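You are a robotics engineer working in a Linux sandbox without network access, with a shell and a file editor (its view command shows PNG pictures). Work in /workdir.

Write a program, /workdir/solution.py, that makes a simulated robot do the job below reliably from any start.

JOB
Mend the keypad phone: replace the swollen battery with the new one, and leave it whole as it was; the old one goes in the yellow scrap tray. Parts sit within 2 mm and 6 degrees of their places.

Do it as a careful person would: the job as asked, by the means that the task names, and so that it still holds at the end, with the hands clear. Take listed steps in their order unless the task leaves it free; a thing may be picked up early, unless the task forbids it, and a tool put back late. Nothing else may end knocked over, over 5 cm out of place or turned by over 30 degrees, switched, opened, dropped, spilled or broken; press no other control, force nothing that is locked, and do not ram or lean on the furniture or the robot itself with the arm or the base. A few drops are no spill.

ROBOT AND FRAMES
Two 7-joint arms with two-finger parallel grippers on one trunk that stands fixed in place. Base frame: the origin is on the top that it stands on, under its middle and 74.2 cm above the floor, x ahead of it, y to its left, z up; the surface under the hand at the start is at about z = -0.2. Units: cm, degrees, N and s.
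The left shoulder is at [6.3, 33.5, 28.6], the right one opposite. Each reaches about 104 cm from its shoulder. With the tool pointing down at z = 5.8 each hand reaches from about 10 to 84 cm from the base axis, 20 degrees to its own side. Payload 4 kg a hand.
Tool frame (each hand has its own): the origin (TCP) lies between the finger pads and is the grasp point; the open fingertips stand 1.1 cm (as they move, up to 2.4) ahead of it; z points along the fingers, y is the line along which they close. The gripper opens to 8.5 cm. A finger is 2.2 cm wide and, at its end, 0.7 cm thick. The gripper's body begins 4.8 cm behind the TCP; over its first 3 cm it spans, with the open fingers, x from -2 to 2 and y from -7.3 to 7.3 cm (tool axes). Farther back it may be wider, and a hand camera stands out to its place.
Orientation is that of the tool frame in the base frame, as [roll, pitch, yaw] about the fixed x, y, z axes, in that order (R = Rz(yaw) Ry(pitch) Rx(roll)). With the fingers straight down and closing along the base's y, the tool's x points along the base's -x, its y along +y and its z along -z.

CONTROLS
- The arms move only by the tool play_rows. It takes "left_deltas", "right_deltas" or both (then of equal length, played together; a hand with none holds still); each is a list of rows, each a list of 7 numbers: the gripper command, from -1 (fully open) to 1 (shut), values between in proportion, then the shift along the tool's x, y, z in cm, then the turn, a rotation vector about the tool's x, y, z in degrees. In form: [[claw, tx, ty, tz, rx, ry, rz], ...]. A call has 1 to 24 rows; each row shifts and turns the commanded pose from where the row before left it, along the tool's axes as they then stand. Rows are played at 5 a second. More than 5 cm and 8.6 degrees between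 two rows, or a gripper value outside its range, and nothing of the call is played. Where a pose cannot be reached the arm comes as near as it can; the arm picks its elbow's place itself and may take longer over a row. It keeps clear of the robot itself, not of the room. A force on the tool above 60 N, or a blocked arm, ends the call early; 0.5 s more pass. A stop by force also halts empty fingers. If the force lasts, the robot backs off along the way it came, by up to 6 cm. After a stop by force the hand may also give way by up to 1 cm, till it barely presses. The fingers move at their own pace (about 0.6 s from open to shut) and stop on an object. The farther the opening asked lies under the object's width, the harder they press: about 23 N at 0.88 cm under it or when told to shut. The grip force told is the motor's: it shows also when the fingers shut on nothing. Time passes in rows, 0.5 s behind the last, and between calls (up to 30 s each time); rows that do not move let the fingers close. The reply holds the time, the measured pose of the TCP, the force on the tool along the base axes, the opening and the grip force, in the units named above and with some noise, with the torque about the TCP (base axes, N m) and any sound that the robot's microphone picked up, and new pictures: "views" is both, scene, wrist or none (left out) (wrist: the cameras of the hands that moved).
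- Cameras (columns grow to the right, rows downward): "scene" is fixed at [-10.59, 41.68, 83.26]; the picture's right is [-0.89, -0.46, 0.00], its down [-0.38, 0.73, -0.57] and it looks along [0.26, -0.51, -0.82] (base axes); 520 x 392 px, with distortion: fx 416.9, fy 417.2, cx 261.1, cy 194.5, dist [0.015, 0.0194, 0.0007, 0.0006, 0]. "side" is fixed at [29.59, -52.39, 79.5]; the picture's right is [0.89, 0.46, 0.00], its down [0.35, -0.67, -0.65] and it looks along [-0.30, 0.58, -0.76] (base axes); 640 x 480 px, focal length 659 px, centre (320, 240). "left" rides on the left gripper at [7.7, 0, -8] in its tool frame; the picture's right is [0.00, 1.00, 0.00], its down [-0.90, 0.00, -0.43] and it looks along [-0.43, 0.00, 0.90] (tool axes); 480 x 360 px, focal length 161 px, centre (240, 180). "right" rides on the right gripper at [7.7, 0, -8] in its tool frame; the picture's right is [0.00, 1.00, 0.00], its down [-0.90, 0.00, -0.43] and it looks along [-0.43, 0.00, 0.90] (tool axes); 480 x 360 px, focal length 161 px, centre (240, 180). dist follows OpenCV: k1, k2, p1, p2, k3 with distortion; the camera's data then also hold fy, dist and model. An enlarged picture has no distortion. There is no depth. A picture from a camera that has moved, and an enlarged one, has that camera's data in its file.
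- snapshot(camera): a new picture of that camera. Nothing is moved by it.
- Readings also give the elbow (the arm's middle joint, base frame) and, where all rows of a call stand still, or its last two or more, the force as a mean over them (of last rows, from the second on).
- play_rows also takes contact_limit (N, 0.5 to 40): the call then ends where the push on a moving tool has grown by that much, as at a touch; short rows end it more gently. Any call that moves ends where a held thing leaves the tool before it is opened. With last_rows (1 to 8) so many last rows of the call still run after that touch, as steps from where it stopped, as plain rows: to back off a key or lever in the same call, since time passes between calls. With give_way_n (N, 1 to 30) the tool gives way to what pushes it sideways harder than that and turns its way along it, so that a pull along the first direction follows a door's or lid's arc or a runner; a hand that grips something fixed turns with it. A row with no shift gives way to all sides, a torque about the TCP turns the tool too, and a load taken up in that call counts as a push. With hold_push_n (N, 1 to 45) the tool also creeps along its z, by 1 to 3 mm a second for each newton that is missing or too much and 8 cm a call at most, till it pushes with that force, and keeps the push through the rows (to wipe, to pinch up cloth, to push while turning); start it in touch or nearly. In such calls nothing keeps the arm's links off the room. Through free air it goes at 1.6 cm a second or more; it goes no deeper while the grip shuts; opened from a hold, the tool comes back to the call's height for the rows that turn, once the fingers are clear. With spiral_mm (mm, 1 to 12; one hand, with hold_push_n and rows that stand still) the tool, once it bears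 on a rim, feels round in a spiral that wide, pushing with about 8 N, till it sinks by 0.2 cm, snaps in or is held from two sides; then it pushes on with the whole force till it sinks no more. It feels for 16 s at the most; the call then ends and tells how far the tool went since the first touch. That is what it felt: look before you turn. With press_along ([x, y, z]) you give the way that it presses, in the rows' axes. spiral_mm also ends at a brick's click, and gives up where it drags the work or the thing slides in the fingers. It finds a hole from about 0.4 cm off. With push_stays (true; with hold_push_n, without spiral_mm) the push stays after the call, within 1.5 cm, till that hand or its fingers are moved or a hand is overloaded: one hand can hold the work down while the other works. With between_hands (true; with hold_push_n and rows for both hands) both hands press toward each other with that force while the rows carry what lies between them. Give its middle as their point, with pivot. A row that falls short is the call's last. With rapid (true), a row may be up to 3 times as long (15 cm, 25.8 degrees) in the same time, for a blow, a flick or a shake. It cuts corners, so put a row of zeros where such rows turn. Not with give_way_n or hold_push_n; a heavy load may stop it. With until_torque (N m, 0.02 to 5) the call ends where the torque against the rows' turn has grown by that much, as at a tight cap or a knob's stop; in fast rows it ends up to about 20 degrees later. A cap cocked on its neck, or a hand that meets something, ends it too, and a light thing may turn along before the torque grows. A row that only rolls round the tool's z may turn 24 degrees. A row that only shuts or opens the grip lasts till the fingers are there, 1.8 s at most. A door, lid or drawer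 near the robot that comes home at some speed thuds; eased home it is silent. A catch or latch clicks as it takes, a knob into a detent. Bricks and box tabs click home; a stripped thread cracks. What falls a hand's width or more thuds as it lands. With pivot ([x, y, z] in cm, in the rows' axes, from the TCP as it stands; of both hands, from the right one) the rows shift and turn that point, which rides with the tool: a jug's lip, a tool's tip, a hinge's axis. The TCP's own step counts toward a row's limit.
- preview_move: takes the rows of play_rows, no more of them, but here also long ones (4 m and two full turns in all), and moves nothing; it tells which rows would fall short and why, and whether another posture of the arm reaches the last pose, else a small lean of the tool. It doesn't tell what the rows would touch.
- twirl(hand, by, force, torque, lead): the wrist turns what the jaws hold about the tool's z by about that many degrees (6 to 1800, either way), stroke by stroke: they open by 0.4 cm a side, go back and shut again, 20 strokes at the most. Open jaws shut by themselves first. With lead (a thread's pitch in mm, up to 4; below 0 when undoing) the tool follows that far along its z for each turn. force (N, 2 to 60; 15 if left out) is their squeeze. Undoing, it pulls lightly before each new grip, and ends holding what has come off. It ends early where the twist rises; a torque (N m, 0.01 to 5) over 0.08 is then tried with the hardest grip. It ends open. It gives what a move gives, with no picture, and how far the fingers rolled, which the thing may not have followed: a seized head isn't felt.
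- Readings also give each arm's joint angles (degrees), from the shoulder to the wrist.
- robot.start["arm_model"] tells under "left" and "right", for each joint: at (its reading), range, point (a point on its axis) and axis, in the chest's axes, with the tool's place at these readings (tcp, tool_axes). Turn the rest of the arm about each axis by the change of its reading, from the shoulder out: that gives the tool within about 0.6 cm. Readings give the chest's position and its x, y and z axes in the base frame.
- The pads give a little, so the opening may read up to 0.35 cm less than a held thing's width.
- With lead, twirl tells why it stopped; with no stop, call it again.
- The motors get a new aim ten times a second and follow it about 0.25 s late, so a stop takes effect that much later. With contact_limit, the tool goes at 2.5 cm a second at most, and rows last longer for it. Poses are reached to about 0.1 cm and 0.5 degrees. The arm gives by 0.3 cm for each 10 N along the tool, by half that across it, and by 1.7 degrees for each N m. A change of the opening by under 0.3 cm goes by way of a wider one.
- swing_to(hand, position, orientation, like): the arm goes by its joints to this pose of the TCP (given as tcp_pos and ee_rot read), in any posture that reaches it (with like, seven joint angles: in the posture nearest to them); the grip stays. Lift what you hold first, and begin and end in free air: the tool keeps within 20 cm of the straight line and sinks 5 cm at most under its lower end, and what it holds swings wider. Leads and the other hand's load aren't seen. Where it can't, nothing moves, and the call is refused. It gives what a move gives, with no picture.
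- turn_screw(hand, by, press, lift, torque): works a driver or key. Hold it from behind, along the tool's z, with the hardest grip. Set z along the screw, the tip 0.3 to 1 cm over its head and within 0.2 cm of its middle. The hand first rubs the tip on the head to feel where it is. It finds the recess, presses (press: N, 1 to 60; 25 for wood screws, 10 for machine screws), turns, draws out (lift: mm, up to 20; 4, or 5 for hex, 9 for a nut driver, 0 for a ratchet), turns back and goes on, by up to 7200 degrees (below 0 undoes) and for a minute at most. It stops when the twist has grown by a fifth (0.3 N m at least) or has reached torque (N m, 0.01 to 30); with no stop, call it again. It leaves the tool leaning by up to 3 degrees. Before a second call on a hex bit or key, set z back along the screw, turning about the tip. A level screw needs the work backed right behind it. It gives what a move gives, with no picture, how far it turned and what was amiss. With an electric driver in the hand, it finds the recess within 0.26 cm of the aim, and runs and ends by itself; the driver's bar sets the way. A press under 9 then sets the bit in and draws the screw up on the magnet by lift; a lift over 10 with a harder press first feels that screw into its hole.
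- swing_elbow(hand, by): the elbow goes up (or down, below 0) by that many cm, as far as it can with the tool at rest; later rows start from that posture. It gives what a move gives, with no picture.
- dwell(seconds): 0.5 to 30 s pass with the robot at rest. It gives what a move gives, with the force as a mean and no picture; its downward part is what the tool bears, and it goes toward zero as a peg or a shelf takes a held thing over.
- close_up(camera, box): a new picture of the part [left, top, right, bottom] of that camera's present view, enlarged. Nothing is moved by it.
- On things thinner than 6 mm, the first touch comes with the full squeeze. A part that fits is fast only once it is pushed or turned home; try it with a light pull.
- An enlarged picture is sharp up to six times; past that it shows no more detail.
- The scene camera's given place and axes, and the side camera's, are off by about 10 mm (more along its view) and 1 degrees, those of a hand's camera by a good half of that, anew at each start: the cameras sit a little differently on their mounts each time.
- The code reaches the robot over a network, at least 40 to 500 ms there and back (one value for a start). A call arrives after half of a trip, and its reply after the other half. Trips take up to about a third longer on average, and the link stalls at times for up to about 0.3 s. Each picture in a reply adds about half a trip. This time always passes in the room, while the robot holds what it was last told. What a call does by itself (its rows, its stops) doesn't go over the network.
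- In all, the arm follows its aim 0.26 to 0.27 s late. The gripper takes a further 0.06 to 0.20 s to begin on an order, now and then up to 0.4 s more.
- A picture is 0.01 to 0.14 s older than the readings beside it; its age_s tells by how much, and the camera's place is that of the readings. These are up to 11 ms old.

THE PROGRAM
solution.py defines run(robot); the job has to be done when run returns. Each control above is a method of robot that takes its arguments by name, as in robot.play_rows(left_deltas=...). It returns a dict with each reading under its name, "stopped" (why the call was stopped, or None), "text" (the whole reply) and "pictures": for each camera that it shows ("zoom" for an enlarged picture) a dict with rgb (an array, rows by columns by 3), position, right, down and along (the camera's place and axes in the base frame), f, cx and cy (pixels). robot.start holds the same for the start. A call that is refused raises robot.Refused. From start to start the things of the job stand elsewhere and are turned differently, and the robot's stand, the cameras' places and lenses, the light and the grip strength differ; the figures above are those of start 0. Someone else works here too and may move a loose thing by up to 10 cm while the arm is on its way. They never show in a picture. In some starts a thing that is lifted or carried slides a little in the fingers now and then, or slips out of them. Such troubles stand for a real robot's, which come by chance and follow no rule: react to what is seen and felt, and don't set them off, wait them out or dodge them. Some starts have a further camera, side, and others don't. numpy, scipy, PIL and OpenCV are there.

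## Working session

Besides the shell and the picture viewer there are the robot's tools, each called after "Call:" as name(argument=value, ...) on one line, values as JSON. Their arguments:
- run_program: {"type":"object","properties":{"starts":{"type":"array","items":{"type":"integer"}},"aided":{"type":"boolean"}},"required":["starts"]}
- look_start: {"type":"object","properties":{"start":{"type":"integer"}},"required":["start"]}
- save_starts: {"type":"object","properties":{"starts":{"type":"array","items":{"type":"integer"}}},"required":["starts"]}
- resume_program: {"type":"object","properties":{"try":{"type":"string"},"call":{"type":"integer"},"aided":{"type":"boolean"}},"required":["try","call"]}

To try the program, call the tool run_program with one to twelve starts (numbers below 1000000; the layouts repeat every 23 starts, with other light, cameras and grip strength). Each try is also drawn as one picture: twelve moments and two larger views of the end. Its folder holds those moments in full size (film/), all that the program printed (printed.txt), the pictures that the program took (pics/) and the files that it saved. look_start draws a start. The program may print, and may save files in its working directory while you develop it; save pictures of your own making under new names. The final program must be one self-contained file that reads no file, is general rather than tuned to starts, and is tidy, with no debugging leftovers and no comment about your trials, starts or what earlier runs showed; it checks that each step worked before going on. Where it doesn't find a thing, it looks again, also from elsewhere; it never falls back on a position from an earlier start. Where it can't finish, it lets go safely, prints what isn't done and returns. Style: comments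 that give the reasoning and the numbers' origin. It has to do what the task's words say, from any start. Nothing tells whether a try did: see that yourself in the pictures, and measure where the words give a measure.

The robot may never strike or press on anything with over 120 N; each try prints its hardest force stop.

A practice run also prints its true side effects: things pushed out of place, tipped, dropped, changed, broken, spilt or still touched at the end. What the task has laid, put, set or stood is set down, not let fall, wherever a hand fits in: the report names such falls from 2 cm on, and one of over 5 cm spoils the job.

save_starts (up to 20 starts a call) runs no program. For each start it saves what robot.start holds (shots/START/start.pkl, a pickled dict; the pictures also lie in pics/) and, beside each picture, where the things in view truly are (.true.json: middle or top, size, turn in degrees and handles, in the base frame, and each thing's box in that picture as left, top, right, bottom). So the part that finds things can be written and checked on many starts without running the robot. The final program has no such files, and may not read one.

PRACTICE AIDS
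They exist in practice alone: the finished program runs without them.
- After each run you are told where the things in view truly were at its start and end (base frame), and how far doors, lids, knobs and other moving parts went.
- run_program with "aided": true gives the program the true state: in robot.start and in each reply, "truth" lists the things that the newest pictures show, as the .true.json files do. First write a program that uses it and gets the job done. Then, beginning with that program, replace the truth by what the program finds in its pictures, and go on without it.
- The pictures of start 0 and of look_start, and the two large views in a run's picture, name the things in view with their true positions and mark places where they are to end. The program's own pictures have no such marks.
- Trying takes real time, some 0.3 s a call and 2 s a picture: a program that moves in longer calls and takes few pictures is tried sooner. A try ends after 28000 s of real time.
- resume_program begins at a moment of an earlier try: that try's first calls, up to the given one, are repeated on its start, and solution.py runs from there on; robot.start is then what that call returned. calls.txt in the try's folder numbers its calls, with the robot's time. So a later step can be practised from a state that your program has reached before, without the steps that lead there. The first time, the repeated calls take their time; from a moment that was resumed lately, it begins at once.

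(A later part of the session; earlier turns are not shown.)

```bash
cd /workdir; wc -l src/*; cat make.sh; cat src/a_head.py src/a_kinds.py
```

```text
  117 src/a_head.py
   95 src/a_kinds.py
  232 src/b_vision.py
  211 src/c_arm.py
  246 src/d_plan.py
  523 src/e_job.py
   85 src/z_debug.py
 1509 total
#!/bin/bash
# make.sh final | make.sh [faults]
cd /workdir; cat src/a_head.py src/a_kinds.py src/b_vision.py src/c_arm.py src/d_plan.py src/e_job.py > core.py
if [ "$1" = final ]; then cp core.py solution.py; else (cat core.py; sed "s/__FAULTS__/${1:-[]}/" src/z_debug.py) > solution.py; fi
python3 -c "import core, ast; ast.parse(open('solution.py').read())" && wc -l core.py
"""Mend the keypad phone: cover off, swollen battery to the tray, new one in, cover on.

The cover only comes off while the body is held down, and the two hands fit side by side
only in a small region ahead of the trunk. So the phone is slid there first and put back
at the end. Everything is measured with the hand cameras, which are first calibrated on
the phone. Units are cm, degrees and N; poses are 4x4 matrices in the base frame.
"""
import functools
import itertools
import re
from dataclasses import dataclass, replace

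import cv2
import numpy as np
from scipy.optimize import least_squares
from scipy.spatial.transform import Rotation

UP = np.array([0.0, 0.0, 1.0])


class GiveUp(Exception):
    """The job cannot be taken further."""


class Setback(Exception):
    """One attempt at a step failed; the step may be tried again after a new look."""


class Dropped(Setback):
    def __init__(self, kind, pose):
        super().__init__(f'the {kind.name} slipped out of the fingers')
        self.kind, self.pose = kind, pose


# ---------------------------------------------------------------- geometry

def pose_of(x=0.0, y=0.0, z=0.0, roll=0.0, pitch=0.0, yaw=0.0):
    pose = np.eye(4)
    pose[:3, :3] = Rotation.from_euler('xyz', [roll, pitch, yaw], degrees=True).as_matrix()
    pose[:3, 3] = x, y, z
    return pose


def apply(pose, points):
    return np.asarray(points, float) @ pose[:3, :3].T + pose[:3, 3]


def heading(pose):
    return np.degrees(np.arctan2(pose[1, 0], pose[0, 0]))


def tilt(pose):
    return np.degrees(np.arccos(np.clip(pose[2, 2], -1, 1)))


def levelled(pose):
    return pose_of(*pose[:3, 3], yaw=heading(pose))


def wrap(angle):
    return (angle + 180) % 360 - 180


def apart(a, b):
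    """Level distance and turn between two poses."""
    return np.linalg.norm(a[:2, 3] - b[:2, 3]), abs(wrap(heading(a) - heading(b)))


def ramp(value, zero, one):
    return np.clip((value - zero) / (one - zero), 0, 1)


def box_corners(low, high):
    return np.array(list(itertools.product(*zip(low, high))), float)


def box_distance(points, low, high):
    """Signed distance of points from a box with edges along the axes."""
    out = np.maximum(np.asarray(low) - points, points - np.asarray(high))
    return np.linalg.norm(np.maximum(out, 0), axis=-1) + np.minimum(out.max(axis=-1), 0)


def rounded_block(x_range, width, radii, rings):
    """Corners of a convex block: a rectangle whose -x and +x ends are rounded by the two
    radii, repeated at each (height, inset) ring."""
    points = []
    for (z, inset), (end, side) in itertools.product(rings, itertools.product((0, 1), (-1, 1))):
        way, radius = 2 * end - 1, max(radii[end], inset)
        for angle in np.radians([0, 22.5, 45, 67.5, 90]):
            points.append([x_range[end] - way * (radius - (radius - inset) * np.cos(angle)),
                           side * (width / 2 - radius + (radius - inset) * np.sin(angle)), z])
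    return np.array(points)


# ---------------------------------------------------------------- the hand's shape

def finger_reach(gap):
    """How far the fingertips stand ahead of the TCP; they swing forward as they close."""
    return float(np.interp(gap, [0, 2, 3.4, 4.6, 5.6, 7, 8.5], [2.4, 2.4, 2.33, 2.17, 1.97, 1.6, 1.1]))


def hand_boxes(gap):
    """Boxes round the hand in the tool frame: the gripper first, then what is mounted on it."""
    pad, tip = gap / 2, finger_reach(gap)
    finger = [((-1.1, pad, tip - 1), (1.1, pad + 0.7, tip)),
              ((-1.1, pad, tip - 4), (1.1, pad + 1.3, tip - 0.6)),
              ((-1.5, pad, tip - 6.2), (1.5, pad + 3.5, tip - 4.2)),
              ((-1.3, 2, -8.6), (1.3, 6.3 + 0.09 * gap, tip - 6.2))]
    mirrored = [((low[0], -high[1], low[2]), (high[0], -low[1], high[2])) for low, high in finger]
    gripper = finger + mirrored + [((-2, -4.3, -10.7), (2, 4.3, -4.8))]
    mounted = [((-5.7, -1.8, -12.5), (-3.2, 1.8, -8.6)),
               ((3.5, -1.4, -13), (10, 1.4, -8)),
               ((3, -4.6, -17.2), (7.9, 4.6, -14.5)),
               ((-3.5, -3.5, -25), (3.5, 3.5, -10.7))]
    return gripper, mounted


# ---------------------------------------------------------------- the things

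@dataclass(eq=False)
class Kind:
    """A thing's own frame lies under its middle, with x along it, away from the lens or contacts."""
    name: str
    size: tuple
    colour: str = ''      # the map in which it stands out
    blocks: tuple = ()    # convex pieces that give its outline
    signs: tuple = ()     # (colour, spots, +1 or -1, bound): its share there is over or under the bound
    grips: tuple = ()     # (shift along x, lean toward x, the fingertips' height), best first
    floor: float = 0.0    # height at which a part rests in or on it
    solids: tuple = ()    # the boxes that fingers must keep out of, if not the whole box
    upturned: tuple = ()  # the signs when it lies on its back

    @property
    def box(self):
        return np.multiply(self.size, (-0.5, -0.5, 0)), np.multiply(self.size, (0.5, 0.5, 1))

    @property
    def is_part(self):
        """A part is short enough to be gripped by its ends, and may come to lean on other things."""
        return self.size[0] < 8

    def footprint(self, margin=0.0):
        length, width = self.size[0] / 2 + margin, self.size[1] / 2 + margin
        return patch((-length, length), (-width, width), 0, 9)


def patch(x_range, y_range, z, count=7):
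    return np.array(list(itertools.product(np.linspace(*x_range, count), np.linspace(*y_range, count), [z])))


def phone_grips(shifts, tips):
    """Close to the trunk the phone has to be taken by one end, with the hand leaning away."""
    places = sorted(itertools.product(shifts, (0, 12, -12, 20, -20, 27, -27)),
                    key=lambda place: abs(place[0]) / 4.6 + abs(place[1]) / 20)
    return tuple((shift, lean, tips(shift, lean)) for shift, lean in places)


def closed_phone_tips(shift, lean):
    """Pads that press on body and cover at once can spring the catch. So they stay beyond the
    cover's end at x = -2.2, or over its seam, which is 0.9 cm up and curves away from x = 4.75."""
    return 0.3 if shift < -2.2 else 1.05 - max(shift + 1.1 - 4.75, 0) * np.tan(np.radians(max(lean, 0)))


# Sizes and features as measured on the parts in calibrated close-ups.
LENS_RING = np.array([[-4.17 + 0.36 * np.cos(a), 0.36 * np.sin(a), 1.7] for a in np.arange(12) * np.pi / 6])
BATTERY_GRIPS = ((0, 0, 0.15), (1.4, 0, 0.15), (-1.4, 0, 0.15))
# A battery is known by its label alone: its sides lie in shade and its contacts' end is black.
LABEL = rounded_block((-2.32, 2.64), 3.41, (0.05, 0.1), [(0.6, 0)])
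LABEL_FACE = patch((-2, 2.3), (-1.4, 1.4), 0.6, 15)
CONTACTS = patch((-2.55, -2.45), (0.35, 1.3), 0.6)
STAIN = patch((0.7, 2.2), (-1.4, -0.3), 0.6)

PHONE = Kind('phone', (10.8, 4.6, 1.7), 'red',
             (rounded_block((-5.43, 5.43), 4.65, (0.7, 0.7), [(0, 0.6), (0.6, 0), (1.62, 0), (1.7, 0.08)]),),
             (('red', patch((-1.5, 4.5), (-1.7, 1.7), 1.7), 1, 0.6), ('red', LENS_RING, -1, 0.65)),
             phone_grips((0, 2, 3.2, 4.2, 4.6, 5, -4.2, -4.6, -5), closed_phone_tips))
OPEN_PHONE = Kind('open phone', (10.8, 4.6, 1.7), 'solid',
                  (rounded_block((-5.46, 5.46), 4.71, (0.7, 0.7), [(0, 0.6), (0.6, 0), (0.9, 0)]),
                   rounded_block((-5.46, -2.2), 4.71, (0.7, 0.7), [(0.6, 0), (1.62, 0), (1.7, 0.03)])),
                  (('red', patch((-4.9, -2.7), (-1.7, 1.7), 1.7), 1, 0.6),
                   ('red', patch((0, 4.5), (-1.5, 1.5), 1.3), -1, 0.5)),
                  phone_grips((0, 2, -2, 3.2, -3.2, 4.4, -4.4), lambda shift, lean: 0.2), floor=0.9,
                  solids=(((-5.4, -2.3, 0), (5.4, 2.3, 0.9)), ((-5.4, -2.3, 0), (-2.2, 2.3, 1.7)),
                          ((-1.2, -1.7, 0), (4.1, 1.7, 1.5))))
COVER = Kind('cover', (7.6, 4.6, 0.8), 'red',
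             (rounded_block((-3.8, 3.83), 4.65, (0.15, 0.7), [(0, 0), (0.72, 0), (0.8, 0.08)]),),
             (('red', patch((-3.3, 3.3), (-1.8, 1.8), 0.8), 1, 0.75),),
             ((0, 0, 0.2), (2, 0, 0.2), (-2, 0, 0.2)))
NEW_BATTERY = Kind('new battery', (5.3, 3.4, 0.6), 'white', (LABEL,),
                   (('white', LABEL_FACE, 1, 0.4), ('gold', CONTACTS, 1, 0.15), ('gold', STAIN, -1, 0.15),
                    ('gold', CONTACTS * [1, -1, 1], -1, 0.5)), BATTERY_GRIPS)
# Lifted out of the shade, the battery's plain end shows as white as its label.
HELD_BATTERY = replace(NEW_BATTERY, blocks=(np.vstack([LABEL, [[2.6, 1.6, 0.02], [2.6, -1.6, 0.02]]]),))
OLD_BATTERY = Kind('swollen battery', (5.3, 3.4, 0.6), 'grey', (LABEL,),
                   (('grey', LABEL_FACE, 1, 0.4), ('gold', STAIN, 1, 0.15)), BATTERY_GRIPS,
                   upturned=(('grey', LABEL_FACE, 1, 0.8), ('gold', np.vstack([CONTACTS, CONTACTS * [-1, -1, 1]]), -1, 0.03)))
TRAY = Kind('scrap tray', (12.5, 10.0, 3.0), 'yellow',
            (rounded_block((-6.35, 6.35), 10.1, (1, 1), [(0, 0.4), (2.7, 0)]),),
            (('yellow', patch((-5, 5), (-4, 4), 2), 1, 0.45),), floor=0.4,
            solids=(((-6.25, -5, 0), (-5.65, 5, 3)), ((5.65, -5, 0), (6.25, 5, 3)),
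                    ((-6.25, -5, 0), (6.25, -4.4, 3)), ((-6.25, 4.4, 0), (6.25, 5, 3))))
# The new battery waits on a small block, on a pad that juts out by 2 cm all round.
STAND = Kind('stand', (9.3, 7.4, 1.2), floor=1.2,
             solids=(((-4.65, -3.7, 0), (4.65, 3.7, 0.2)), ((-2.4, -1.2, 0), (2.4, 1.2, 1.2))))
# Stands for whatever a carried part has run into, until the next look round.
OBSTACLE = Kind('obstacle', (9, 9, 3))

# Where the parts sit in the phone's frame.
BAY = pose_of(1.45, 0, 0.9)
COVER_SEAT = pose_of(1.6, 0, 0.9)
```

```bash
cd /workdir; cat src/b_vision.py src/c_arm.py
```

```text
# ---------------------------------------------------------------- seeing

# How far a thing may be off a guess (x, y, z, roll, pitch, yaw in its own axes).
LOOSE = (2, 2, 1, 8, 8, 10)
LEVEL = (2, 2, 1, 1e-3, 1e-3, 10)
LYING = (2, 2, 1e-3, 1e-3, 1e-3, 10)
GRIPPED = (1, 0.3, 0.3, 2, 6, 2)


def camera_pose(picture):
    return np.vstack([np.column_stack([picture[key] for key in ('right', 'down', 'along', 'position')]), [0, 0, 0, 1]])


class View:
    """One picture of a hand camera, sorted into the colours that tell the things apart."""

    def __init__(self, picture, tool, gap, mount):
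        self.given = camera_pose(picture)
        self.focal, self.centre = picture['f'], np.array([picture['cx'], picture['cy']], float)
        self.tool, self.gap = tool, gap
        self.colours = self.sort_colours(cv2.GaussianBlur(picture['rgb'].astype(np.float32), (0, 0), 0.7))
        self.set_mount(mount)

    @staticmethod
    def sort_colours(rgb):
        """Maps from 0 to 1. The teal mat, (0.65, 1, 1.05) in white light, is the reference
        that takes out brightness and colour cast."""
        teal = (rgb[..., 1:].min(axis=2) > 1.2 * rgb[..., 0]) & (rgb[..., 1] > 25)
        mat = np.median(rgb[teal], axis=0) if teal.mean() > 0.005 else np.float32([72, 111, 116])
        r, g, b = np.moveaxis(rgb / mat * np.float32([0.65, 1, 1.05]), 2, 0) + 0.02
        warm, blue, light = (r - g) / (r + g), b / g, (r + g + b) / 3
        # warm is -0.2 on the mat, 0 on grey and over 0.2 on the phone; blue is 1 on all of
        # these, 0.7 on the wooden bench and 0.4 on the tray; light is 0.7 on the grey pad.
        neutral = ramp(abs(warm), 0.12, 0.06) * ramp(blue, 0.72, 0.85)
        return dict(teal=ramp(warm, -0.08, -0.15) * ramp(blue, 0.85, 0.95),
                    solid=ramp(warm, -0.19, 0.05) * ramp(blue, 0.72, 0.85),
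                    red=ramp(warm, -0.1, 0.25) * ramp(blue, 0.72, 0.85),
                    yellow=ramp(blue, 0.65, 0.48) * ramp(warm, -0.02, 0.04),
                    gold=ramp(blue, 0.94, 0.8) * ramp(warm, 0.25, 0.15) * ramp(light, 0.3, 0.45),
                    white=neutral * ramp(light, 0.7, 1.3),
                    grey=neutral * ramp(light, 0.4, 0.75))

    def set_mount(self, mount):
        """mount is the camera's true pose in its given one. Also marks what the gripper hides."""
        self.camera = self.given @ mount
        self.open = np.ones(self.colours['red'].shape, np.float32)
        for low, high in hand_boxes(self.gap)[0]:
            corners = apply(self.tool, box_corners(np.subtract(low, 0.15), np.add(high, 0.15)))
            cv2.fillConvexPoly(self.open, cv2.convexHull(self.project(corners).astype(np.int32)), 0.0)

    def hide(self, kind, pose):
        """Marks what a thing in the foreground hides."""
        corners = apply(pose, box_corners(kind.box[0] - 0.15, kind.box[1] + 0.15))
        cv2.fillConvexPoly(self.open, cv2.convexHull(self.project(corners).astype(np.int32)), 0.0)

    def project(self, points, camera=None):
        camera = self.camera if camera is None else camera
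        local = (points - camera[:3, 3]) @ camera[:3, :3]
        return self.centre + self.focal * local[..., :2] / np.maximum(local[..., 2:], 0.5)

    @staticmethod
    def sample(image, pixels):
        """Pixel coordinates count from the picture's corner, OpenCV's from the first pixel's middle."""
        return cv2.remap(image, (pixels - 0.5).astype(np.float32), None, cv2.INTER_LINEAR)

    def share(self, colour, pose, spots):
        """Mean of a colour over spots of a thing; nan where they cannot be seen."""
        pixels = self.project(apply(pose, spots))[None]
        seen = self.sample(self.open, pixels) > 0.99
        return float(self.sample(self.colours[colour], pixels)[seen].mean()) if seen.mean() > 0.3 else np.nan

    def shows(self, kind, pose):
        """By how much the least clear of the kind's signs is met there; below 0 where one is not."""
        return max(min(np.nan_to_num(sense * (self.share(colour, pose, spots) - bound), nan=-1)
                       for colour, spots, sense, bound in signs) for signs in (kind.signs, kind.upturned) if signs)

    def outline(self, kind, pose):
        """Points on the thing, 0.2 cm apart, that form its outline here, and the outline's normals."""
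        flat = [self.project(apply(pose, block)).astype(np.float32) for block in kind.blocks]
        hulls = [cv2.convexHull(pixels, returnPoints=False)[:, 0] for pixels in flat]
        points, normals = [], []
        for block, pixels, hull in zip(kind.blocks, flat, hulls):
            others = [p[h] for p, h in zip(flat, hulls) if p is not pixels]
            for a, b in zip(hull, np.roll(hull, -1)):
                du, dv = pixels[b] - pixels[a]
                count = round(np.linalg.norm(block[b] - block[a]) / 0.2)
                for part in (np.arange(count) + 0.5) / max(count, 1):
                    pixel = tuple(map(float, pixels[a] + part * (pixels[b] - pixels[a])))
                    if all(cv2.pointPolygonTest(other, pixel, True) < -0.5 for other in others):
                        points.append(block[a] + part * (block[b] - block[a]))
                        normals.append(np.array([dv, -du]) / np.hypot(du, dv))
        return np.array(points), np.array(normals)

    def edge_marks(self, kind, pose, reach):
        """For each outline point the place, within reach (cm), where the thing's colour ends."""
        points, normals = self.outline(kind, pose)
        scale = self.focal / np.linalg.norm(pose[:3, 3] - self.camera[:3, 3])
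        span = max(reach * scale, 2.5)
        steps = np.arange(-span - 2, span + 2.1, 0.5)
        lines = self.project(apply(pose, points))[:, None] + steps[:, None] * normals[:, None]
        colour, seen = self.sample(self.colours[kind.colour], lines), self.sample(self.open, lines) > 0.99
        fall = (colour[:, :-8] - colour[:, 8:]) * seen[:, :-8] * seen[:, 8:]
        best = np.argmax(fall * (1 - 0.3 * (steps[4:-4] / span) ** 2), axis=1)
        rows = np.arange(len(points))
        # The edge is the centre of the fall over the four pixels round the steepest place.
        drops = np.maximum(-np.diff(colour[rows[:, None], best[:, None] + np.arange(9)]), 0) + 1e-9
        shift = steps[best] + drops @ (0.25 + 0.5 * np.arange(8)) / drops.sum(axis=1)
        good = fall[rows, best] > 0.3
        pixels = self.project(apply(pose, points)) + shift[:, None] * normals
        return Marks(points[good], pixels[good], normals[good] / scale, int(seen[:, len(steps) // 2].sum()))

    def search(self, kind, height, area, count=3):
        """Best places for the thing's top, a rectangle of its colour with none round it, in a
        map of the area (x0, y0, x1, y1) at that height."""
        cell, (length, width) = 0.2, kind.size[:2]
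        xs, ys = np.arange(area[0] - 7, area[2] + 7, cell), np.arange(area[1] - 7, area[3] + 7, cell)
        pixels = self.project(np.dstack([*np.meshgrid(xs, ys), np.full((len(ys), len(xs)), height)]))
        seen = self.sample(self.open, pixels)
        colour = self.sample(self.colours[kind.colour], pixels) * seen
        half = int((np.hypot(length, width) / 2 + 1.2) / cell)
        u, v = np.meshgrid(*[cell * np.arange(-half, half + 1)] * 2)
        scores, turns = [], np.arange(0, 180, 6)
        for c, s in zip(np.cos(np.radians(turns)), np.sin(np.radians(turns))):
            beyond = np.maximum(abs(c * u + s * v) - length / 2, abs(c * v - s * u) - width / 2)
            means = []
            for part in (beyond < 0, (beyond > 0.2) & (beyond < 1)):
                kernel = (part / part.sum()).astype(np.float32)
                means.append(cv2.filter2D(colour, -1, kernel) / np.maximum(cv2.filter2D(seen, -1, kernel), 0.6))
            scores.append(means[0] - means[1])
        x, y = np.meshgrid(xs, ys)
        turn = turns[np.argmax(scores, axis=0)]
        score = np.max(scores, axis=0) * ((x >= area[0]) & (x <= area[2]) & (y >= area[1]) & (y <= area[3]))
        for _ in range(count):
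            at = np.unravel_index(score.argmax(), score.shape)
            if score[at] < 0.25:
                return
            yield pose_of(x[at], y[at], height - kind.size[2], yaw=turn[at])
            score[np.hypot(x - x[at], y - y[at]) < 2] = 0


@dataclass
class Marks:
    """Edges found in one view; the normals are scaled so that misses come out in cm."""
    points: np.ndarray
    pixels: np.ndarray
    normals: np.ndarray
    looked_for: int

    def misses(self, view, pose, camera=None):
        return ((view.project(apply(pose, self.points), camera) - self.pixels) * self.normals).sum(axis=1)


def solve(misses, spread, scatter):
    """Least squares in which misses far over scatter (cm) count little and the unknowns are
    expected within their spread. Misses along an edge go together, hence the weight of a third."""
    def terms(x):
        miss = misses(x * spread) / scatter
        return np.r_[np.sign(miss) * np.sqrt(np.log1p(miss ** 2)) / 3, x]
    return least_squares(terms, np.zeros(len(spread)), method='lm', max_nfev=200).x * spread


def fit(kind, guess, views, spread, reach=0.8):
    """Draws the thing's outline onto the edges in the views. spread tells how far it may be off
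    the guess, in its own axes. Returns the pose and the share of the outline that matches."""
    pose = guess
    for reach in (reach, reach / 2, 0.2, 0.12):
        marks = [view.edge_marks(kind, pose, reach) for view in views]
        if sum(len(m.points) for m in marks) < 15:
            return guess, 0.0

        def misses(change):
            return np.concatenate([m.misses(v, guess @ pose_of(*change)) for m, v in zip(marks, views)])
        change = solve(misses, np.array(spread, float), reach / 3)
        pose = guess @ pose_of(*change)
    return pose, (abs(misses(change)) < 0.1).sum() / max(sum(m.looked_for for m in marks), 40)


def calibrate(kind, views, poses):
    """The camera's mounting error, from views of one thing that lies flat on the mat; poses
    are the fits to the single views. Returns it, the thing's pose and the worst view's misfit."""
    # The cameras sit some 0.5 cm and 0.5 degrees off; the thing's place is left free.
    spread = np.array([0.7] * 3 + [0.7] * 3 + [5, 5, 10])
    for _ in range(2):
        marks = [view.edge_marks(kind, pose, 0.15) for view, pose in zip(views, poses)]

        def unpack(x):
            return pose_of(*x[:6]), pose_of(*(poses[0][:2, 3] + x[6:8]), yaw=heading(poses[0]) + x[8])

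        def misses(x):
            mount, pose = unpack(x)
            return [m.misses(view, pose, view.given @ mount) for m, view in zip(marks, views)]
        x = least_squares(lambda x: np.r_[np.concatenate(misses(x)), 0.1 * x / spread], np.zeros(9),
                          loss='soft_l1', f_scale=0.05).x
        (mount, pose), misfit = unpack(x), max(np.percentile(abs(m), 75) if len(m) else 1 for m in misses(x))
        poses = [pose] * len(views)
        for view in views:
            view.set_mount(mount)
    return mount, pose, misfit


def recognise(kind, guess, view):
    """The thing's pose if the view shows it within some 3 cm of the guess, else None."""
    x, y, z = guess[:3, 3]
    starts = itertools.chain([guess], view.search(kind, z + kind.size[2], (x - 3, y - 3, x + 3, y + 3)))
    for start in starts:
        # The outline is much the same either way round; where the signs are too, the guess decides.
        ways = sorted([start, start @ pose_of(yaw=180)], key=lambda way: apart(way, guess)[1])
        fits = [fit(kind, way, [view], LOOSE) for way in ways]
        clearness = [view.shows(kind, pose) if match > 0.6 else -1 for pose, match in fits]
        pose, match = fits[clearness[1] > max(clearness[0] + 0.15, 0)]
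        if kind.is_part and 0.3 < match < 0.9:
            leaning, leaning_match = fit_leaning(kind, pose, view)
            if leaning_match > match + 0.08:
                pose, match = leaning, leaning_match
        if match > 0.6 and view.shows(kind, pose) > 0:
            # One view tells a tilt poorly, so a level pose that fits as well is preferred.
            level, level_match = fit(kind, levelled(pose), [view], LEVEL)
            return level if level_match > match - 0.1 else pose
    return None


def find_mat(view):
    """The mat's extent (x0, y0, x1, y1): the largest teal patch of the bench."""
    x, y = np.meshgrid(np.arange(-15, 45, 0.25), np.arange(-45, 45, 0.25))
    teal = view.sample(view.colours['teal'], view.project(np.dstack([x, y, 0 * x]))) > 0.5
    count, labels = cv2.connectedComponents(cv2.morphologyEx(teal.astype(np.uint8), cv2.MORPH_CLOSE, np.ones((3, 3))))
    if count < 2:
        raise GiveUp('the work mat is not in sight')
    mat = labels == 1 + np.bincount(labels[labels > 0] - 1).argmax()
    return x[mat].min(), y[mat].min(), np.percentile(x[mat], 99.5), y[mat].max()


# ---------------------------------------------------------------- moving
# A stance is a tool pose as [x, y, z, roll, pitch, yaw] with the yaw not wrapped, so that
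# blending two stances turns the wrist the way that stays within its range.

UPPER_ARM, FOREARM, WRIST_TO_TCP = 42.1, 31.4, 31.0
APPROACH = 6.0    # from this far back the camera sees a thing whole between the open fingers


def stance_axes(stances):
    return Rotation.from_euler('xyz', np.asarray(stances)[..., 3:], degrees=True).as_matrix()


def backed(stance, distance=APPROACH):
    """The stance drawn back along the fingers."""
    return stance - np.r_[distance * stance_axes(stance)[:, 2], 0, 0, 0]


def raised(stance, height):
    return stance + np.r_[height * UP, 0, 0, 0]


def blend(stances, step=1.5, turn=8.0):
    """The way through the stances, in steps of at most so many cm and degrees."""
    way = [stances[0]]
    for a, b in zip(stances, stances[1:]):
        count = np.ceil(max(np.linalg.norm(b[:3] - a[:3]) / step, abs(b[3:] - a[3:]).sum() / turn))
        way.extend(np.linspace(a, b, int(count) + 1)[1:])
    return np.array(way)


class Link:
    """The robot with its newest readings."""

    def __init__(self, robot):
        self.robot, self.readings = robot, robot.start
        self.catch = None    # the cover's catch as last heard: it pops as it gives and snaps as it takes

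    def call(self, control, **arguments):
        try:
            reply = getattr(self.robot, control)(**arguments)
        except self.robot.Refused as refusal:
            raise Setback(f'{control} was refused: {refusal}') from refusal
        if 'left_tcp_pos' in reply:
            self.readings = reply
        for sounds in re.findall(r'heard(.*)', reply['text']):
            self.catch = [self.catch, *re.findall(r'pop|snap', sounds)][-1]
        return reply


class Arm:
    def __init__(self, link, name):
        self.link, self.name = link, name
        self.side = 1 if name == 'left' else -1
        self.shoulder = np.array([6.0, 33.0 * self.side, 28.6])
        self.opening = 8.5
        self.held = None      # the kind between the fingers
        self.grip = None      # the tool's pose in that thing's frame
        self.lens = link.readings['pictures'][name]
        self.camera_in_tool = np.linalg.inv(self.tool) @ camera_pose(self.lens)
        self.mount, self.calibrated = np.eye(4), False

    def reading(self, name):
        return np.array(self.link.readings[f'{self.name}_{name}'], float)

    @property
    def tool(self):
        return pose_of(*self.reading('tcp_pos'), *self.reading('ee_rot'))

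    @property
    def held_pose(self):
        return self.tool @ np.linalg.inv(self.grip)

    @property
    def stance(self):
        return self.stance_for(self.tool, self.reading('joint angles')[6])

    def azimuth(self, wrist):
        return np.degrees(np.arctan2(wrist[..., 1] - self.shoulder[1], wrist[..., 0] - self.shoulder[0]))

    def stance_for(self, tool, last_joint=15.0):
        """The stance of a tool pose, with the last joint within half a turn of last_joint. With the
        elbow up, that joint stands at the angle between azimuth and yaw."""
        roll, pitch, yaw = Rotation.from_matrix(tool[:3, :3]).as_euler('xyz', degrees=True)
        middle = self.azimuth(apply(tool, -WRIST_TO_TCP * UP)) - self.side * last_joint
        return np.r_[tool[:3, 3], roll % 360, pitch, middle + wrap(yaw - middle)]

    def postures(self, stances):
        """Joint angles with the elbow straight up."""
        axes = stance_axes(stances)
        wrist = stances[:, :3] - WRIST_TO_TCP * axes[:, :, 2]
        span = np.linalg.norm(wrist - self.shoulder, axis=1)
        inner = np.arccos(np.clip((UPPER_ARM ** 2 + span ** 2 - FOREARM ** 2) / (2 * UPPER_ARM * span), -1, 1))
        bend = np.arccos(np.clip((span ** 2 - UPPER_ARM ** 2 - FOREARM ** 2) / (2 * UPPER_ARM * FOREARM), -1, 1))
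        slope = np.arccos((wrist[:, 2] - self.shoulder[2]) / span) - inner
        azimuth = np.radians(self.azimuth(wrist))
        # The forearm's axes: its z runs along it, its y along the elbow's hinge.
        forearm = Rotation.from_euler('ZY', np.column_stack([azimuth, slope + bend])).as_matrix()
        roll, pitch, spin = Rotation.from_matrix(forearm.transpose(0, 2, 1) @ axes).as_euler('ZYZ', degrees=True).T
        twist = stances[:, 5] - np.degrees(azimuth)
        twist += wrap(180 - spin - twist)
        return np.column_stack([-self.side * np.degrees(azimuth), np.degrees(slope), 0 * span, np.degrees(bend),
                                self.side * roll, pitch, -self.side * twist])

    def joint_room(self, stances):
        """Degrees left to the nearest limit. The elbow bends to 145, and the wrist should not go
        straight. Past 150 on the last joint the arm swings its elbow out instead, which clears
        the wall behind the bench for some 30 degrees more."""
        angles = self.postures(stances)[:, [3, 5, 6]]
        return min((angles - [20, 7, -150]).min(), ([144.5, 110, 183] - angles).min())

    def swing(self, stance):
        """By the joints to a stance in free air; this also brings the arm into its elbow-up posture."""
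        posture = self.postures(stance[None])[0]
        self.link.call('swing_to', hand=self.name, position=stance[:3].tolist(),
                       orientation=wrap(stance[3:]).tolist(), like=posture.tolist())
        if abs(self.reading('joint angles') - posture).max() > 15:
            raise Setback(f'the {self.name} arm did not come into its posture')

    def play(self, steps, **options):
        """Plays the steps; True if they ended at a touch."""
        rows = [[1 - self.opening / 4.25, *map(float, step)] for step in steps]
        for first in range(0, len(rows), 24):
            stopped = self.link.call('play_rows', **{f'{self.name}_deltas': rows[first:first + 24]}, **options)['stopped']
            if self.held and not self.grips(self.held):
                kind, self.held = self.held, None
                raise Dropped(kind, self.held_pose)
            if stopped and not options:
                raise Setback(f'the {self.name} arm was stopped: {stopped}')
            if stopped:
                return True
        return False

    def follow(self, stances, step=3.0, **options):
        """Goes through the stances by step cm a row; True if that ended at a touch."""
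        poses = [pose_of(*stance) for stance in blend([self.stance, *stances], step)]
        changes = [np.linalg.inv(a) @ b for a, b in zip(poses, poses[1:])]
        steps = [[*change[:3, 3], *Rotation.from_matrix(change[:3, :3]).as_rotvec(degrees=True)] for change in changes]
        touched = self.play(steps, **options)
        if not touched and np.linalg.norm(self.stance[:3] - stances[-1][:3]) > 1.5:
            raise Setback(f'the {self.name} arm fell short of its aim')
        return touched

    def settle(self, stance, tolerance=0.07):
        """The joints stick by about 0.1 cm; damped corrections work that off."""
        for _ in range(6):
            error = stance - self.stance
            if abs(error[:3]).max() < tolerance and abs(error[3:]).max() < 0.6:
                return
            self.follow([self.stance + error * (1 if abs(error[:3]).max() > 0.3 else 0.7)], step=0.5)

    def lower(self, stance, force=4.0):
        """Feels straight down to the stance and up to 0.4 cm past it, steering out sideways drift
        as it goes. Returns how far over the stance it touched; -inf if it touched nothing."""
        unloaded = self.reading('force')[2]
        for _ in range(25):
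            height = self.stance[2] - stance[2]
            if height < -0.4:
                break
            aim = self.stance + 0.7 * (stance - self.stance)
            aim[2] = self.stance[2] - max(0.3, height - 0.9)
            if self.follow([aim], step=0.12, contact_limit=force) or self.reading('force')[2] - unloaded > force:
                return self.stance[2] - stance[2]
        return -np.inf

    def nudge(self, shift):
        """A small slow shift along the base axes. Against something firm, 0.1 cm makes about 3 N."""
        count = int(np.ceil(np.linalg.norm(shift) / 0.1))
        self.play([[*np.array(shift) @ self.tool[:3, :3] / count, 0, 0, 0]] * count)

    def hold_down(self, force):
        """From a touch, bears straight down with about that force. Returns how far it aims below."""
        depth = 0.0
        while depth < 1.5 and (missing := force - self.reading('force')[2]) > 3:
            self.nudge(-missing / 40 * UP)
            depth += missing / 40
        return depth

    def open(self, gap):
        self.held = None
        if abs(gap - self.opening) > 0.05:
            self.opening = gap
            self.play([[0] * 6])

    def close_on(self, kind, grip):
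        """Asking for 1 cm under the width gives the full squeeze."""
        self.opening = kind.size[1] - 1.0
        self.play([[0] * 6] * 2)
        if not self.grips(kind):
            raise Setback(f"the fingers closed to {self.reading('finger_gap')} cm, not on the {kind.name}")
        self.held, self.grip = kind, grip

    def grips(self, kind):
        return abs(self.reading('finger_gap') - kind.size[1]) < 0.45 and self.reading('finger_force') > 5

    def look(self, kind=None, pose=None, margin=2.5):
        """The whole view, or a close-up of a thing at that pose; None if that is out of the view."""
        height, width = self.lens['rgb'].shape[:2]
        middle, half = np.array([width, height]) / 2, width / 2
        if kind is not None:
            corners = apply(pose, box_corners(kind.box[0] - [margin, margin, 0], kind.box[1] + [margin, margin, 0]))
            local = apply(np.linalg.inv(self.tool @ self.camera_in_tool @ self.mount), corners)
            pixels = self.lens['f'] * local[:, :2] / np.maximum(local[:, 2:], 1) + [self.lens['cx'], self.lens['cy']]
            middle = (pixels.min(axis=0) + pixels.max(axis=0)) / 2
            half = np.clip((np.ptp(pixels, axis=0) * [1, width / height]).max() / 2, width / 12, width / 2)
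        halves = np.array([half, half * height / width])
        middle = np.clip(middle, halves, [width, height] - halves)
        box = [int(round(edge)) for edge in (*(middle - halves), *(middle + halves))]
        picture = self.link.call('close_up', camera=self.name, box=box)['pictures']['zoom']
        return View(picture, self.tool, self.reading('finger_gap'), self.mount)
```

```bash
cd /workdir; cat src/d_plan.py
```

```text
# ---------------------------------------------------------------- planning

# The robot's own trunk: the plate that juts out over the mat and the mast on it, then the
# pedestal and the arms' feet as (x, y, radius, top).
TRUNK_BOXES = [((-11, -2.8, 6.8), (8.3, 2.8, 9.8)), ((-11, -2.2, 9), (2.2, 2.2, 70))]
TRUNK_COLUMNS = [(0, 0, 5.4, 8), (6, 33, 4.8, 36), (6, -33, 4.8, 36)]
ROOMY, TIGHT = 0.7, 0.15    # clearances that a plan should have, and must have


@functools.cache
def hand_points(gap):
    """Points on the hand's surface, closer together on its small parts."""
    points = []
    for low, high in sum(hand_boxes(gap), []):
        spacing = 0.8 if np.subtract(high, low).max() < 4 else 1.8
        grid = np.array(list(itertools.product(*[np.linspace(a, b, int((b - a) / spacing) + 2) for a, b in zip(low, high)])))
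        points.append(grid[box_distance(grid, low, high) > -1e-6])
    return np.vstack(points)


def carried(stances, points):
    """Points of the tool frame at each of the stances."""
    return np.einsum('nij,mj->nmi', stance_axes(stances), points) + stances[:, None, :3]


def grip_pose(kind, turn=0, grip=None):
    """The tool in the thing's frame for one of its grips, by default the best. The height given
    for the 2.2 cm wide fingertips is that of their lower corner."""
    shift, lean, tips = grip or kind.grips[0]
    tips = pose_of(shift, 0, tips + 1.1 * abs(np.sin(np.radians(lean))), pitch=lean)
    return tips @ pose_of(z=finger_reach(kind.size[1]), roll=180, yaw=turn)


def touch_pose(shift, height, lean, turn):
    """The tool in a thing's frame when the lower edge of its nearly closed fingertips rests on the thing."""
    return pose_of(shift, 0, height, 180, lean, turn) @ pose_of(-1.1 * np.sign(lean), 0, -finger_reach(0))


def open_gap(kind):
    return kind.size[1] + 1.1


# Taking the cover off. The right hand grips its far half with the tips just over the seam, which
# is 0.9 cm up. The left leans in from beyond the lens and sets its tips on the phone's top between
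# lens and seam; that leaves over 1 cm between the hands.
PULL_GRIP = grip_pose(PHONE, grip=(3.0, 0, 1.1))
HOLDER = touch_pose(-3.3, PHONE.size[2], 33, 180)
HOLDER_GAP, DRAG_GAP = 2.6, 1.0
# Where the phone suits both hands: the right wrist's range, the left elbow's, the trunk's plate
# and the leaflet hem it in from four sides. The others are for when something lies in the way.
WORK_PLACES = [pose_of(16.6 + x, -4.8 + y, yaw=-115 + turn)
               for turn in (0, -4) for y in (0, -1, 1, 2) for x in (0, 0.6, -0.6)]


def level_gap(kind, pose, other, there):
    """How far apart two things lie, seen from above; below 0 where they overlap."""
    spots = apply(np.linalg.inv(levelled(there)) @ pose, kind.footprint())[:, :2]
    return box_distance(spots, other.box[0][:2], other.box[1][:2]).min()


@dataclass
class Move:
    arm: Arm
    grip: np.ndarray
    goal: np.ndarray


class Bench:
    """What lies where, and which moves have room."""

    def __init__(self, mat):
        self.mat = mat
        self.lies = {}
        self.tried = []    # where grips were tried since one last held

    def beneath(self, pose):
        """The things that a part at this pose lies in or on."""
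        return [kind for kind, there in self.lies.items()
                if box_distance(apply(np.linalg.inv(there), pose[:3, 3])[:2], kind.box[0][:2], kind.box[1][:2]) < 0]

    def distance(self, kind, points, level=False):
        local = apply(np.linalg.inv(self.lies[kind]), points)
        outside = box_distance(local[..., :2], kind.box[0][:2], kind.box[1][:2])
        if level:
            return outside
        if kind is TRAY:
            outside = abs(outside + 0.3) - 0.3
        over = local[..., 2] - kind.size[2]
        return np.hypot(np.maximum(outside, 0), np.maximum(over, 0)) + np.minimum(np.maximum(outside, over), 0)

    def fixed_distance(self, points):
        """Distance from the trunk and from the leaflet, which leans back by 35 degrees from behind
        the mat. Both are known to about 0.4 cm."""
        x, y, z = np.moveaxis(points, -1, 0)
        distances = [box_distance(points, *box).min() for box in TRUNK_BOXES]
        distances += [np.maximum(np.hypot(x - a, y - b) - radius, z - top).min() for a, b, radius, top in TRUNK_COLUMNS]
        return min(*distances, (0.82 * (self.mat[2] + 0.8 - x) + 0.57 * z).min()) - 0.4

    def room(self, arm, stances, gap, but=()):
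        """The hand's least clearance on the way through the stances; 4 degrees left in a joint
        count as 1 cm."""
        way = blend(stances, 2.0, 15.0)
        joints = arm.joint_room(way) / 4
        if joints < -1:
            return joints
        points = carried(way, hand_points(round(float(gap), 1))).reshape(-1, 3)
        low = points[points[:, 2] < points[:, 2].min() + 5]
        other_hand = box_distance(points * [1, -arm.side, 1], PARK[:3] - [7, 8, 2], PARK[:3] + [11, 8, 40]).min()
        # The parked arm's upper arm stands upright; it and this wrist are each about 10 cm thick.
        other_arm = np.linalg.norm(carried(way, [-WRIST_TO_TCP * UP])[:, 0, :2] - arm.shoulder[:2] * [1, -1], axis=1).min() - 10
        return min(joints, self.fixed_distance(points), other_hand, other_arm,
                   *[self.distance(kind, low).min() for kind in self.lies if kind not in but])

    def room_to_grip(self, arm, kind, pose, grip):
        stance = arm.stance_for(pose @ grip)
        if sum(np.linalg.norm(stance[:3] - tried) < 0.8 for tried in self.tried) >= 2:
            return -1.0
        supports = [other for other in self.beneath(pose) if other is not TRAY]    # its walls do count
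        return self.room(arm, [backed(stance), stance], open_gap(kind), [kind, *supports])

    def gaps(self, kind, pose):
        """How far the thing would lie from trunk and leaflet, and from each of the other things."""
        return np.array([self.fixed_distance(apply(pose, kind.footprint())),
                         *[level_gap(kind, pose, other, there) for other, there in self.lies.items() if other is not kind]])

    def is_free(self, kind, pose, margin):
        """Whether the thing could lie flat on the mat there with that margin to the other things."""
        if box_distance(apply(pose, kind.footprint())[:, :2], self.mat[:2], self.mat[2:]).max() > 0:
            return False
        fixed, *loose = self.gaps(kind, pose)
        return fixed > -0.4 and min(loose, default=np.inf) > margin

    def free_places(self, kind, near, margin, turns):
        """Free places on the mat, nearest first; 20 degrees of turn count as 1 cm."""
        xs, ys = np.arange(self.mat[0], self.mat[2], 1.0), np.arange(self.mat[1], self.mat[3], 1.0)
        places = sorted(itertools.product(xs, ys, turns),
                        key=lambda p: np.hypot(p[0] - near[0, 3], p[1] - near[1, 3]) + abs(p[2]) / 20)
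        for x, y, turn in places:
            if all(self.distance(other, np.array([x, y, 0]), level=True) > margin + kind.size[1] / 2
                   for other in self.lies if other is not kind):
                pose = pose_of(x, y, yaw=heading(near) + turn)
                if self.is_free(kind, pose, margin):
                    yield pose

    def route(self, arm, kind, grip, start, end):
        """A carry from one stance to above another, and the hand's room on it. It stays just 0.6 cm
        over whatever is below, so that a part would not fall far."""
        underside = apply(np.linalg.inv(grip), kind.footprint(margin=1.5))
        bends = [np.r_[x, y, (start + end)[2:] / 2] for x in (17, 19.5, 14) for y in np.linspace(start[1], end[1], 3)]
        routes = []
        for stances in [[start, end]] + [[start, bend, end] for bend in bends]:
            way = blend(stances, 1.0)
            points = carried(way, underside)
            below = np.zeros(len(way))
            for other, there in self.lies.items():
                if other is not kind:
                    over = self.distance(other, points, level=True).min(axis=1) < 0.3
                    below = np.maximum(below, over * (there[2, 3] + other.size[2]))
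            lowest = carried(way, apply(np.linalg.inv(grip), kind.footprint()))[..., 2].min(axis=1)
            below[0] = max(below[0], lowest[0])
            along = np.r_[0, np.cumsum(np.linalg.norm(np.diff(way[:, :2], axis=0), axis=1))]
            height = (below - abs(along - along[:, None])).max(axis=1) + 0.6
            way[:, 2] += height - lowest
            routes.append((along[-1] + 3 * height.max(), way))
        return self.roomiest(arm, [way for _, way in sorted(routes, key=lambda route: route[0])], ROOMY,
                             kind.size[1], self.lies)

    def roomiest(self, arm, ways, wanted, gap, but=()):
        """The first of the ways with the room wanted, or as much as at its ends, else the one with
        most. Returns it and its room."""
        rooms = []
        for way in ways:
            rooms.append(self.room(arm, way, gap, but))
            if rooms[-1] > min(wanted, self.room(arm, way[:1], gap, but), self.room(arm, way[-1:], gap, but)) - 0.05:
                return way, rooms[-1]
        return ways[np.argmax(rooms)], max(rooms)

    def can_carry(self, arm, kind, grip, start, goal, wanted):
        """Whether the hand has that room at the goal, and on the way as much as it must have or has now."""
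        if self.room_to_grip(arm, kind, goal, grip) < wanted:
            return False
        way, room = self.route(arm, kind, grip, start, arm.stance_for(goal @ grip))
        return room > min(TIGHT, self.room(arm, way[:1], kind.size[1], self.lies) - 0.1)

    def plan(self, kind, goals, arms, grips):
        """The first grip and goal for which a hand has room at both ends and between, or None."""
        if is_canted(self.lies[kind]):
            return None
        pose = levelled(self.lies[kind])
        for wanted, choice, arm, turn in itertools.product((ROOMY, TIGHT), grips, arms, (0, 180)):
            grip = grip_pose(kind, turn, choice)
            if self.room_to_grip(arm, kind, pose, grip) > wanted:
                for goal in goals:
                    if self.can_carry(arm, kind, grip, arm.stance_for(pose @ grip), goal, wanted):
                        return Move(arm, grip, goal)
        return None

    def spare_place(self, arm):
        """The nearest free place for what the arm holds where it can also take it up again, or None.
        Parts keep off the work place if they can."""
        kind, again = arm.held, grip_pose(arm.held, heading(arm.grip))
        clear = -np.inf if kind in (PHONE, OPEN_PHONE) else 1.5
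        for wanted, margin in ((ROOMY, clear), (TIGHT, clear), (TIGHT, -np.inf)):
            for place in self.free_places(kind, arm.held_pose, 1.5, range(-180, 180, 30)):
                if (level_gap(kind, place, PHONE, WORK_PLACES[0]) > margin
                        and self.room_to_grip(arm, kind, place, again) > wanted
                        and self.can_carry(arm, kind, arm.grip, arm.stance, place, wanted)):
                    return place
        return None

    def plan_drag(self, kind, arms):
        """How fingertips set on top of a thing can draw it to a place where the fingers fit round
        it, without bringing it up against anything on the way; or None."""
        pose = levelled(self.lies[kind])
        least = np.minimum(self.gaps(kind, pose), 0.5) - 0.3

        def helps(goal):
            return (2.5 < apart(goal, pose)[0] < 12
                    and all((self.gaps(kind, between) > least).all() for between in np.linspace(pose, goal, 12))
                    and any(self.room_to_grip(arm, kind, goal, grip_pose(kind, turn)) > 2 * ROOMY
                            for arm in arms for turn in (0, 180)))
        quarter = kind.size[0] / 4
        for goal in itertools.islice(filter(helps, self.free_places(kind, pose, 2.0, [0])), 0, 12, 3):
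            for shift, lean, arm, turn in itertools.product((0, quarter, -quarter), (0, 20, -20, 35, -35), arms,
                                                            range(0, 360, 30)):
                touch = touch_pose(shift, kind.size[2], lean, turn)
                start, end = arm.stance_for(pose @ touch), arm.stance_for(goal @ touch)
                if self.room(arm, [backed(start), start, end, backed(end)], DRAG_GAP, self.beneath(pose)) > 2 * TIGHT:
                    return Move(arm, touch, goal)
        return None

    def free_way(self, arm, goal):
        """A way for the empty hand: straight if that is clear, else higher and by the mat's middle."""
        start = arm.stance
        ways = [[start, goal]]
        for rise, ahead in itertools.product((0, 5, 10), (False, True)):
            vias = [raised(end, max(start[2], goal[2]) + rise - end[2]) for end in (start, goal)]
            if ahead:
                vias = [np.r_[max(via[0], 17), via[1:]] for via in vias]
            ways += [[start, *vias, goal], [start, vias[0], np.r_[18, sum(vias)[1:] / 2], vias[1], goal]]
        way, room = self.roomiest(arm, ways, 1.5, arm.opening)
        if room < min(0, self.room(arm, [start], arm.opening)) - 0.1:
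            raise Setback(f'there is no free way for the {arm.name} hand')
        return way[1:]
```

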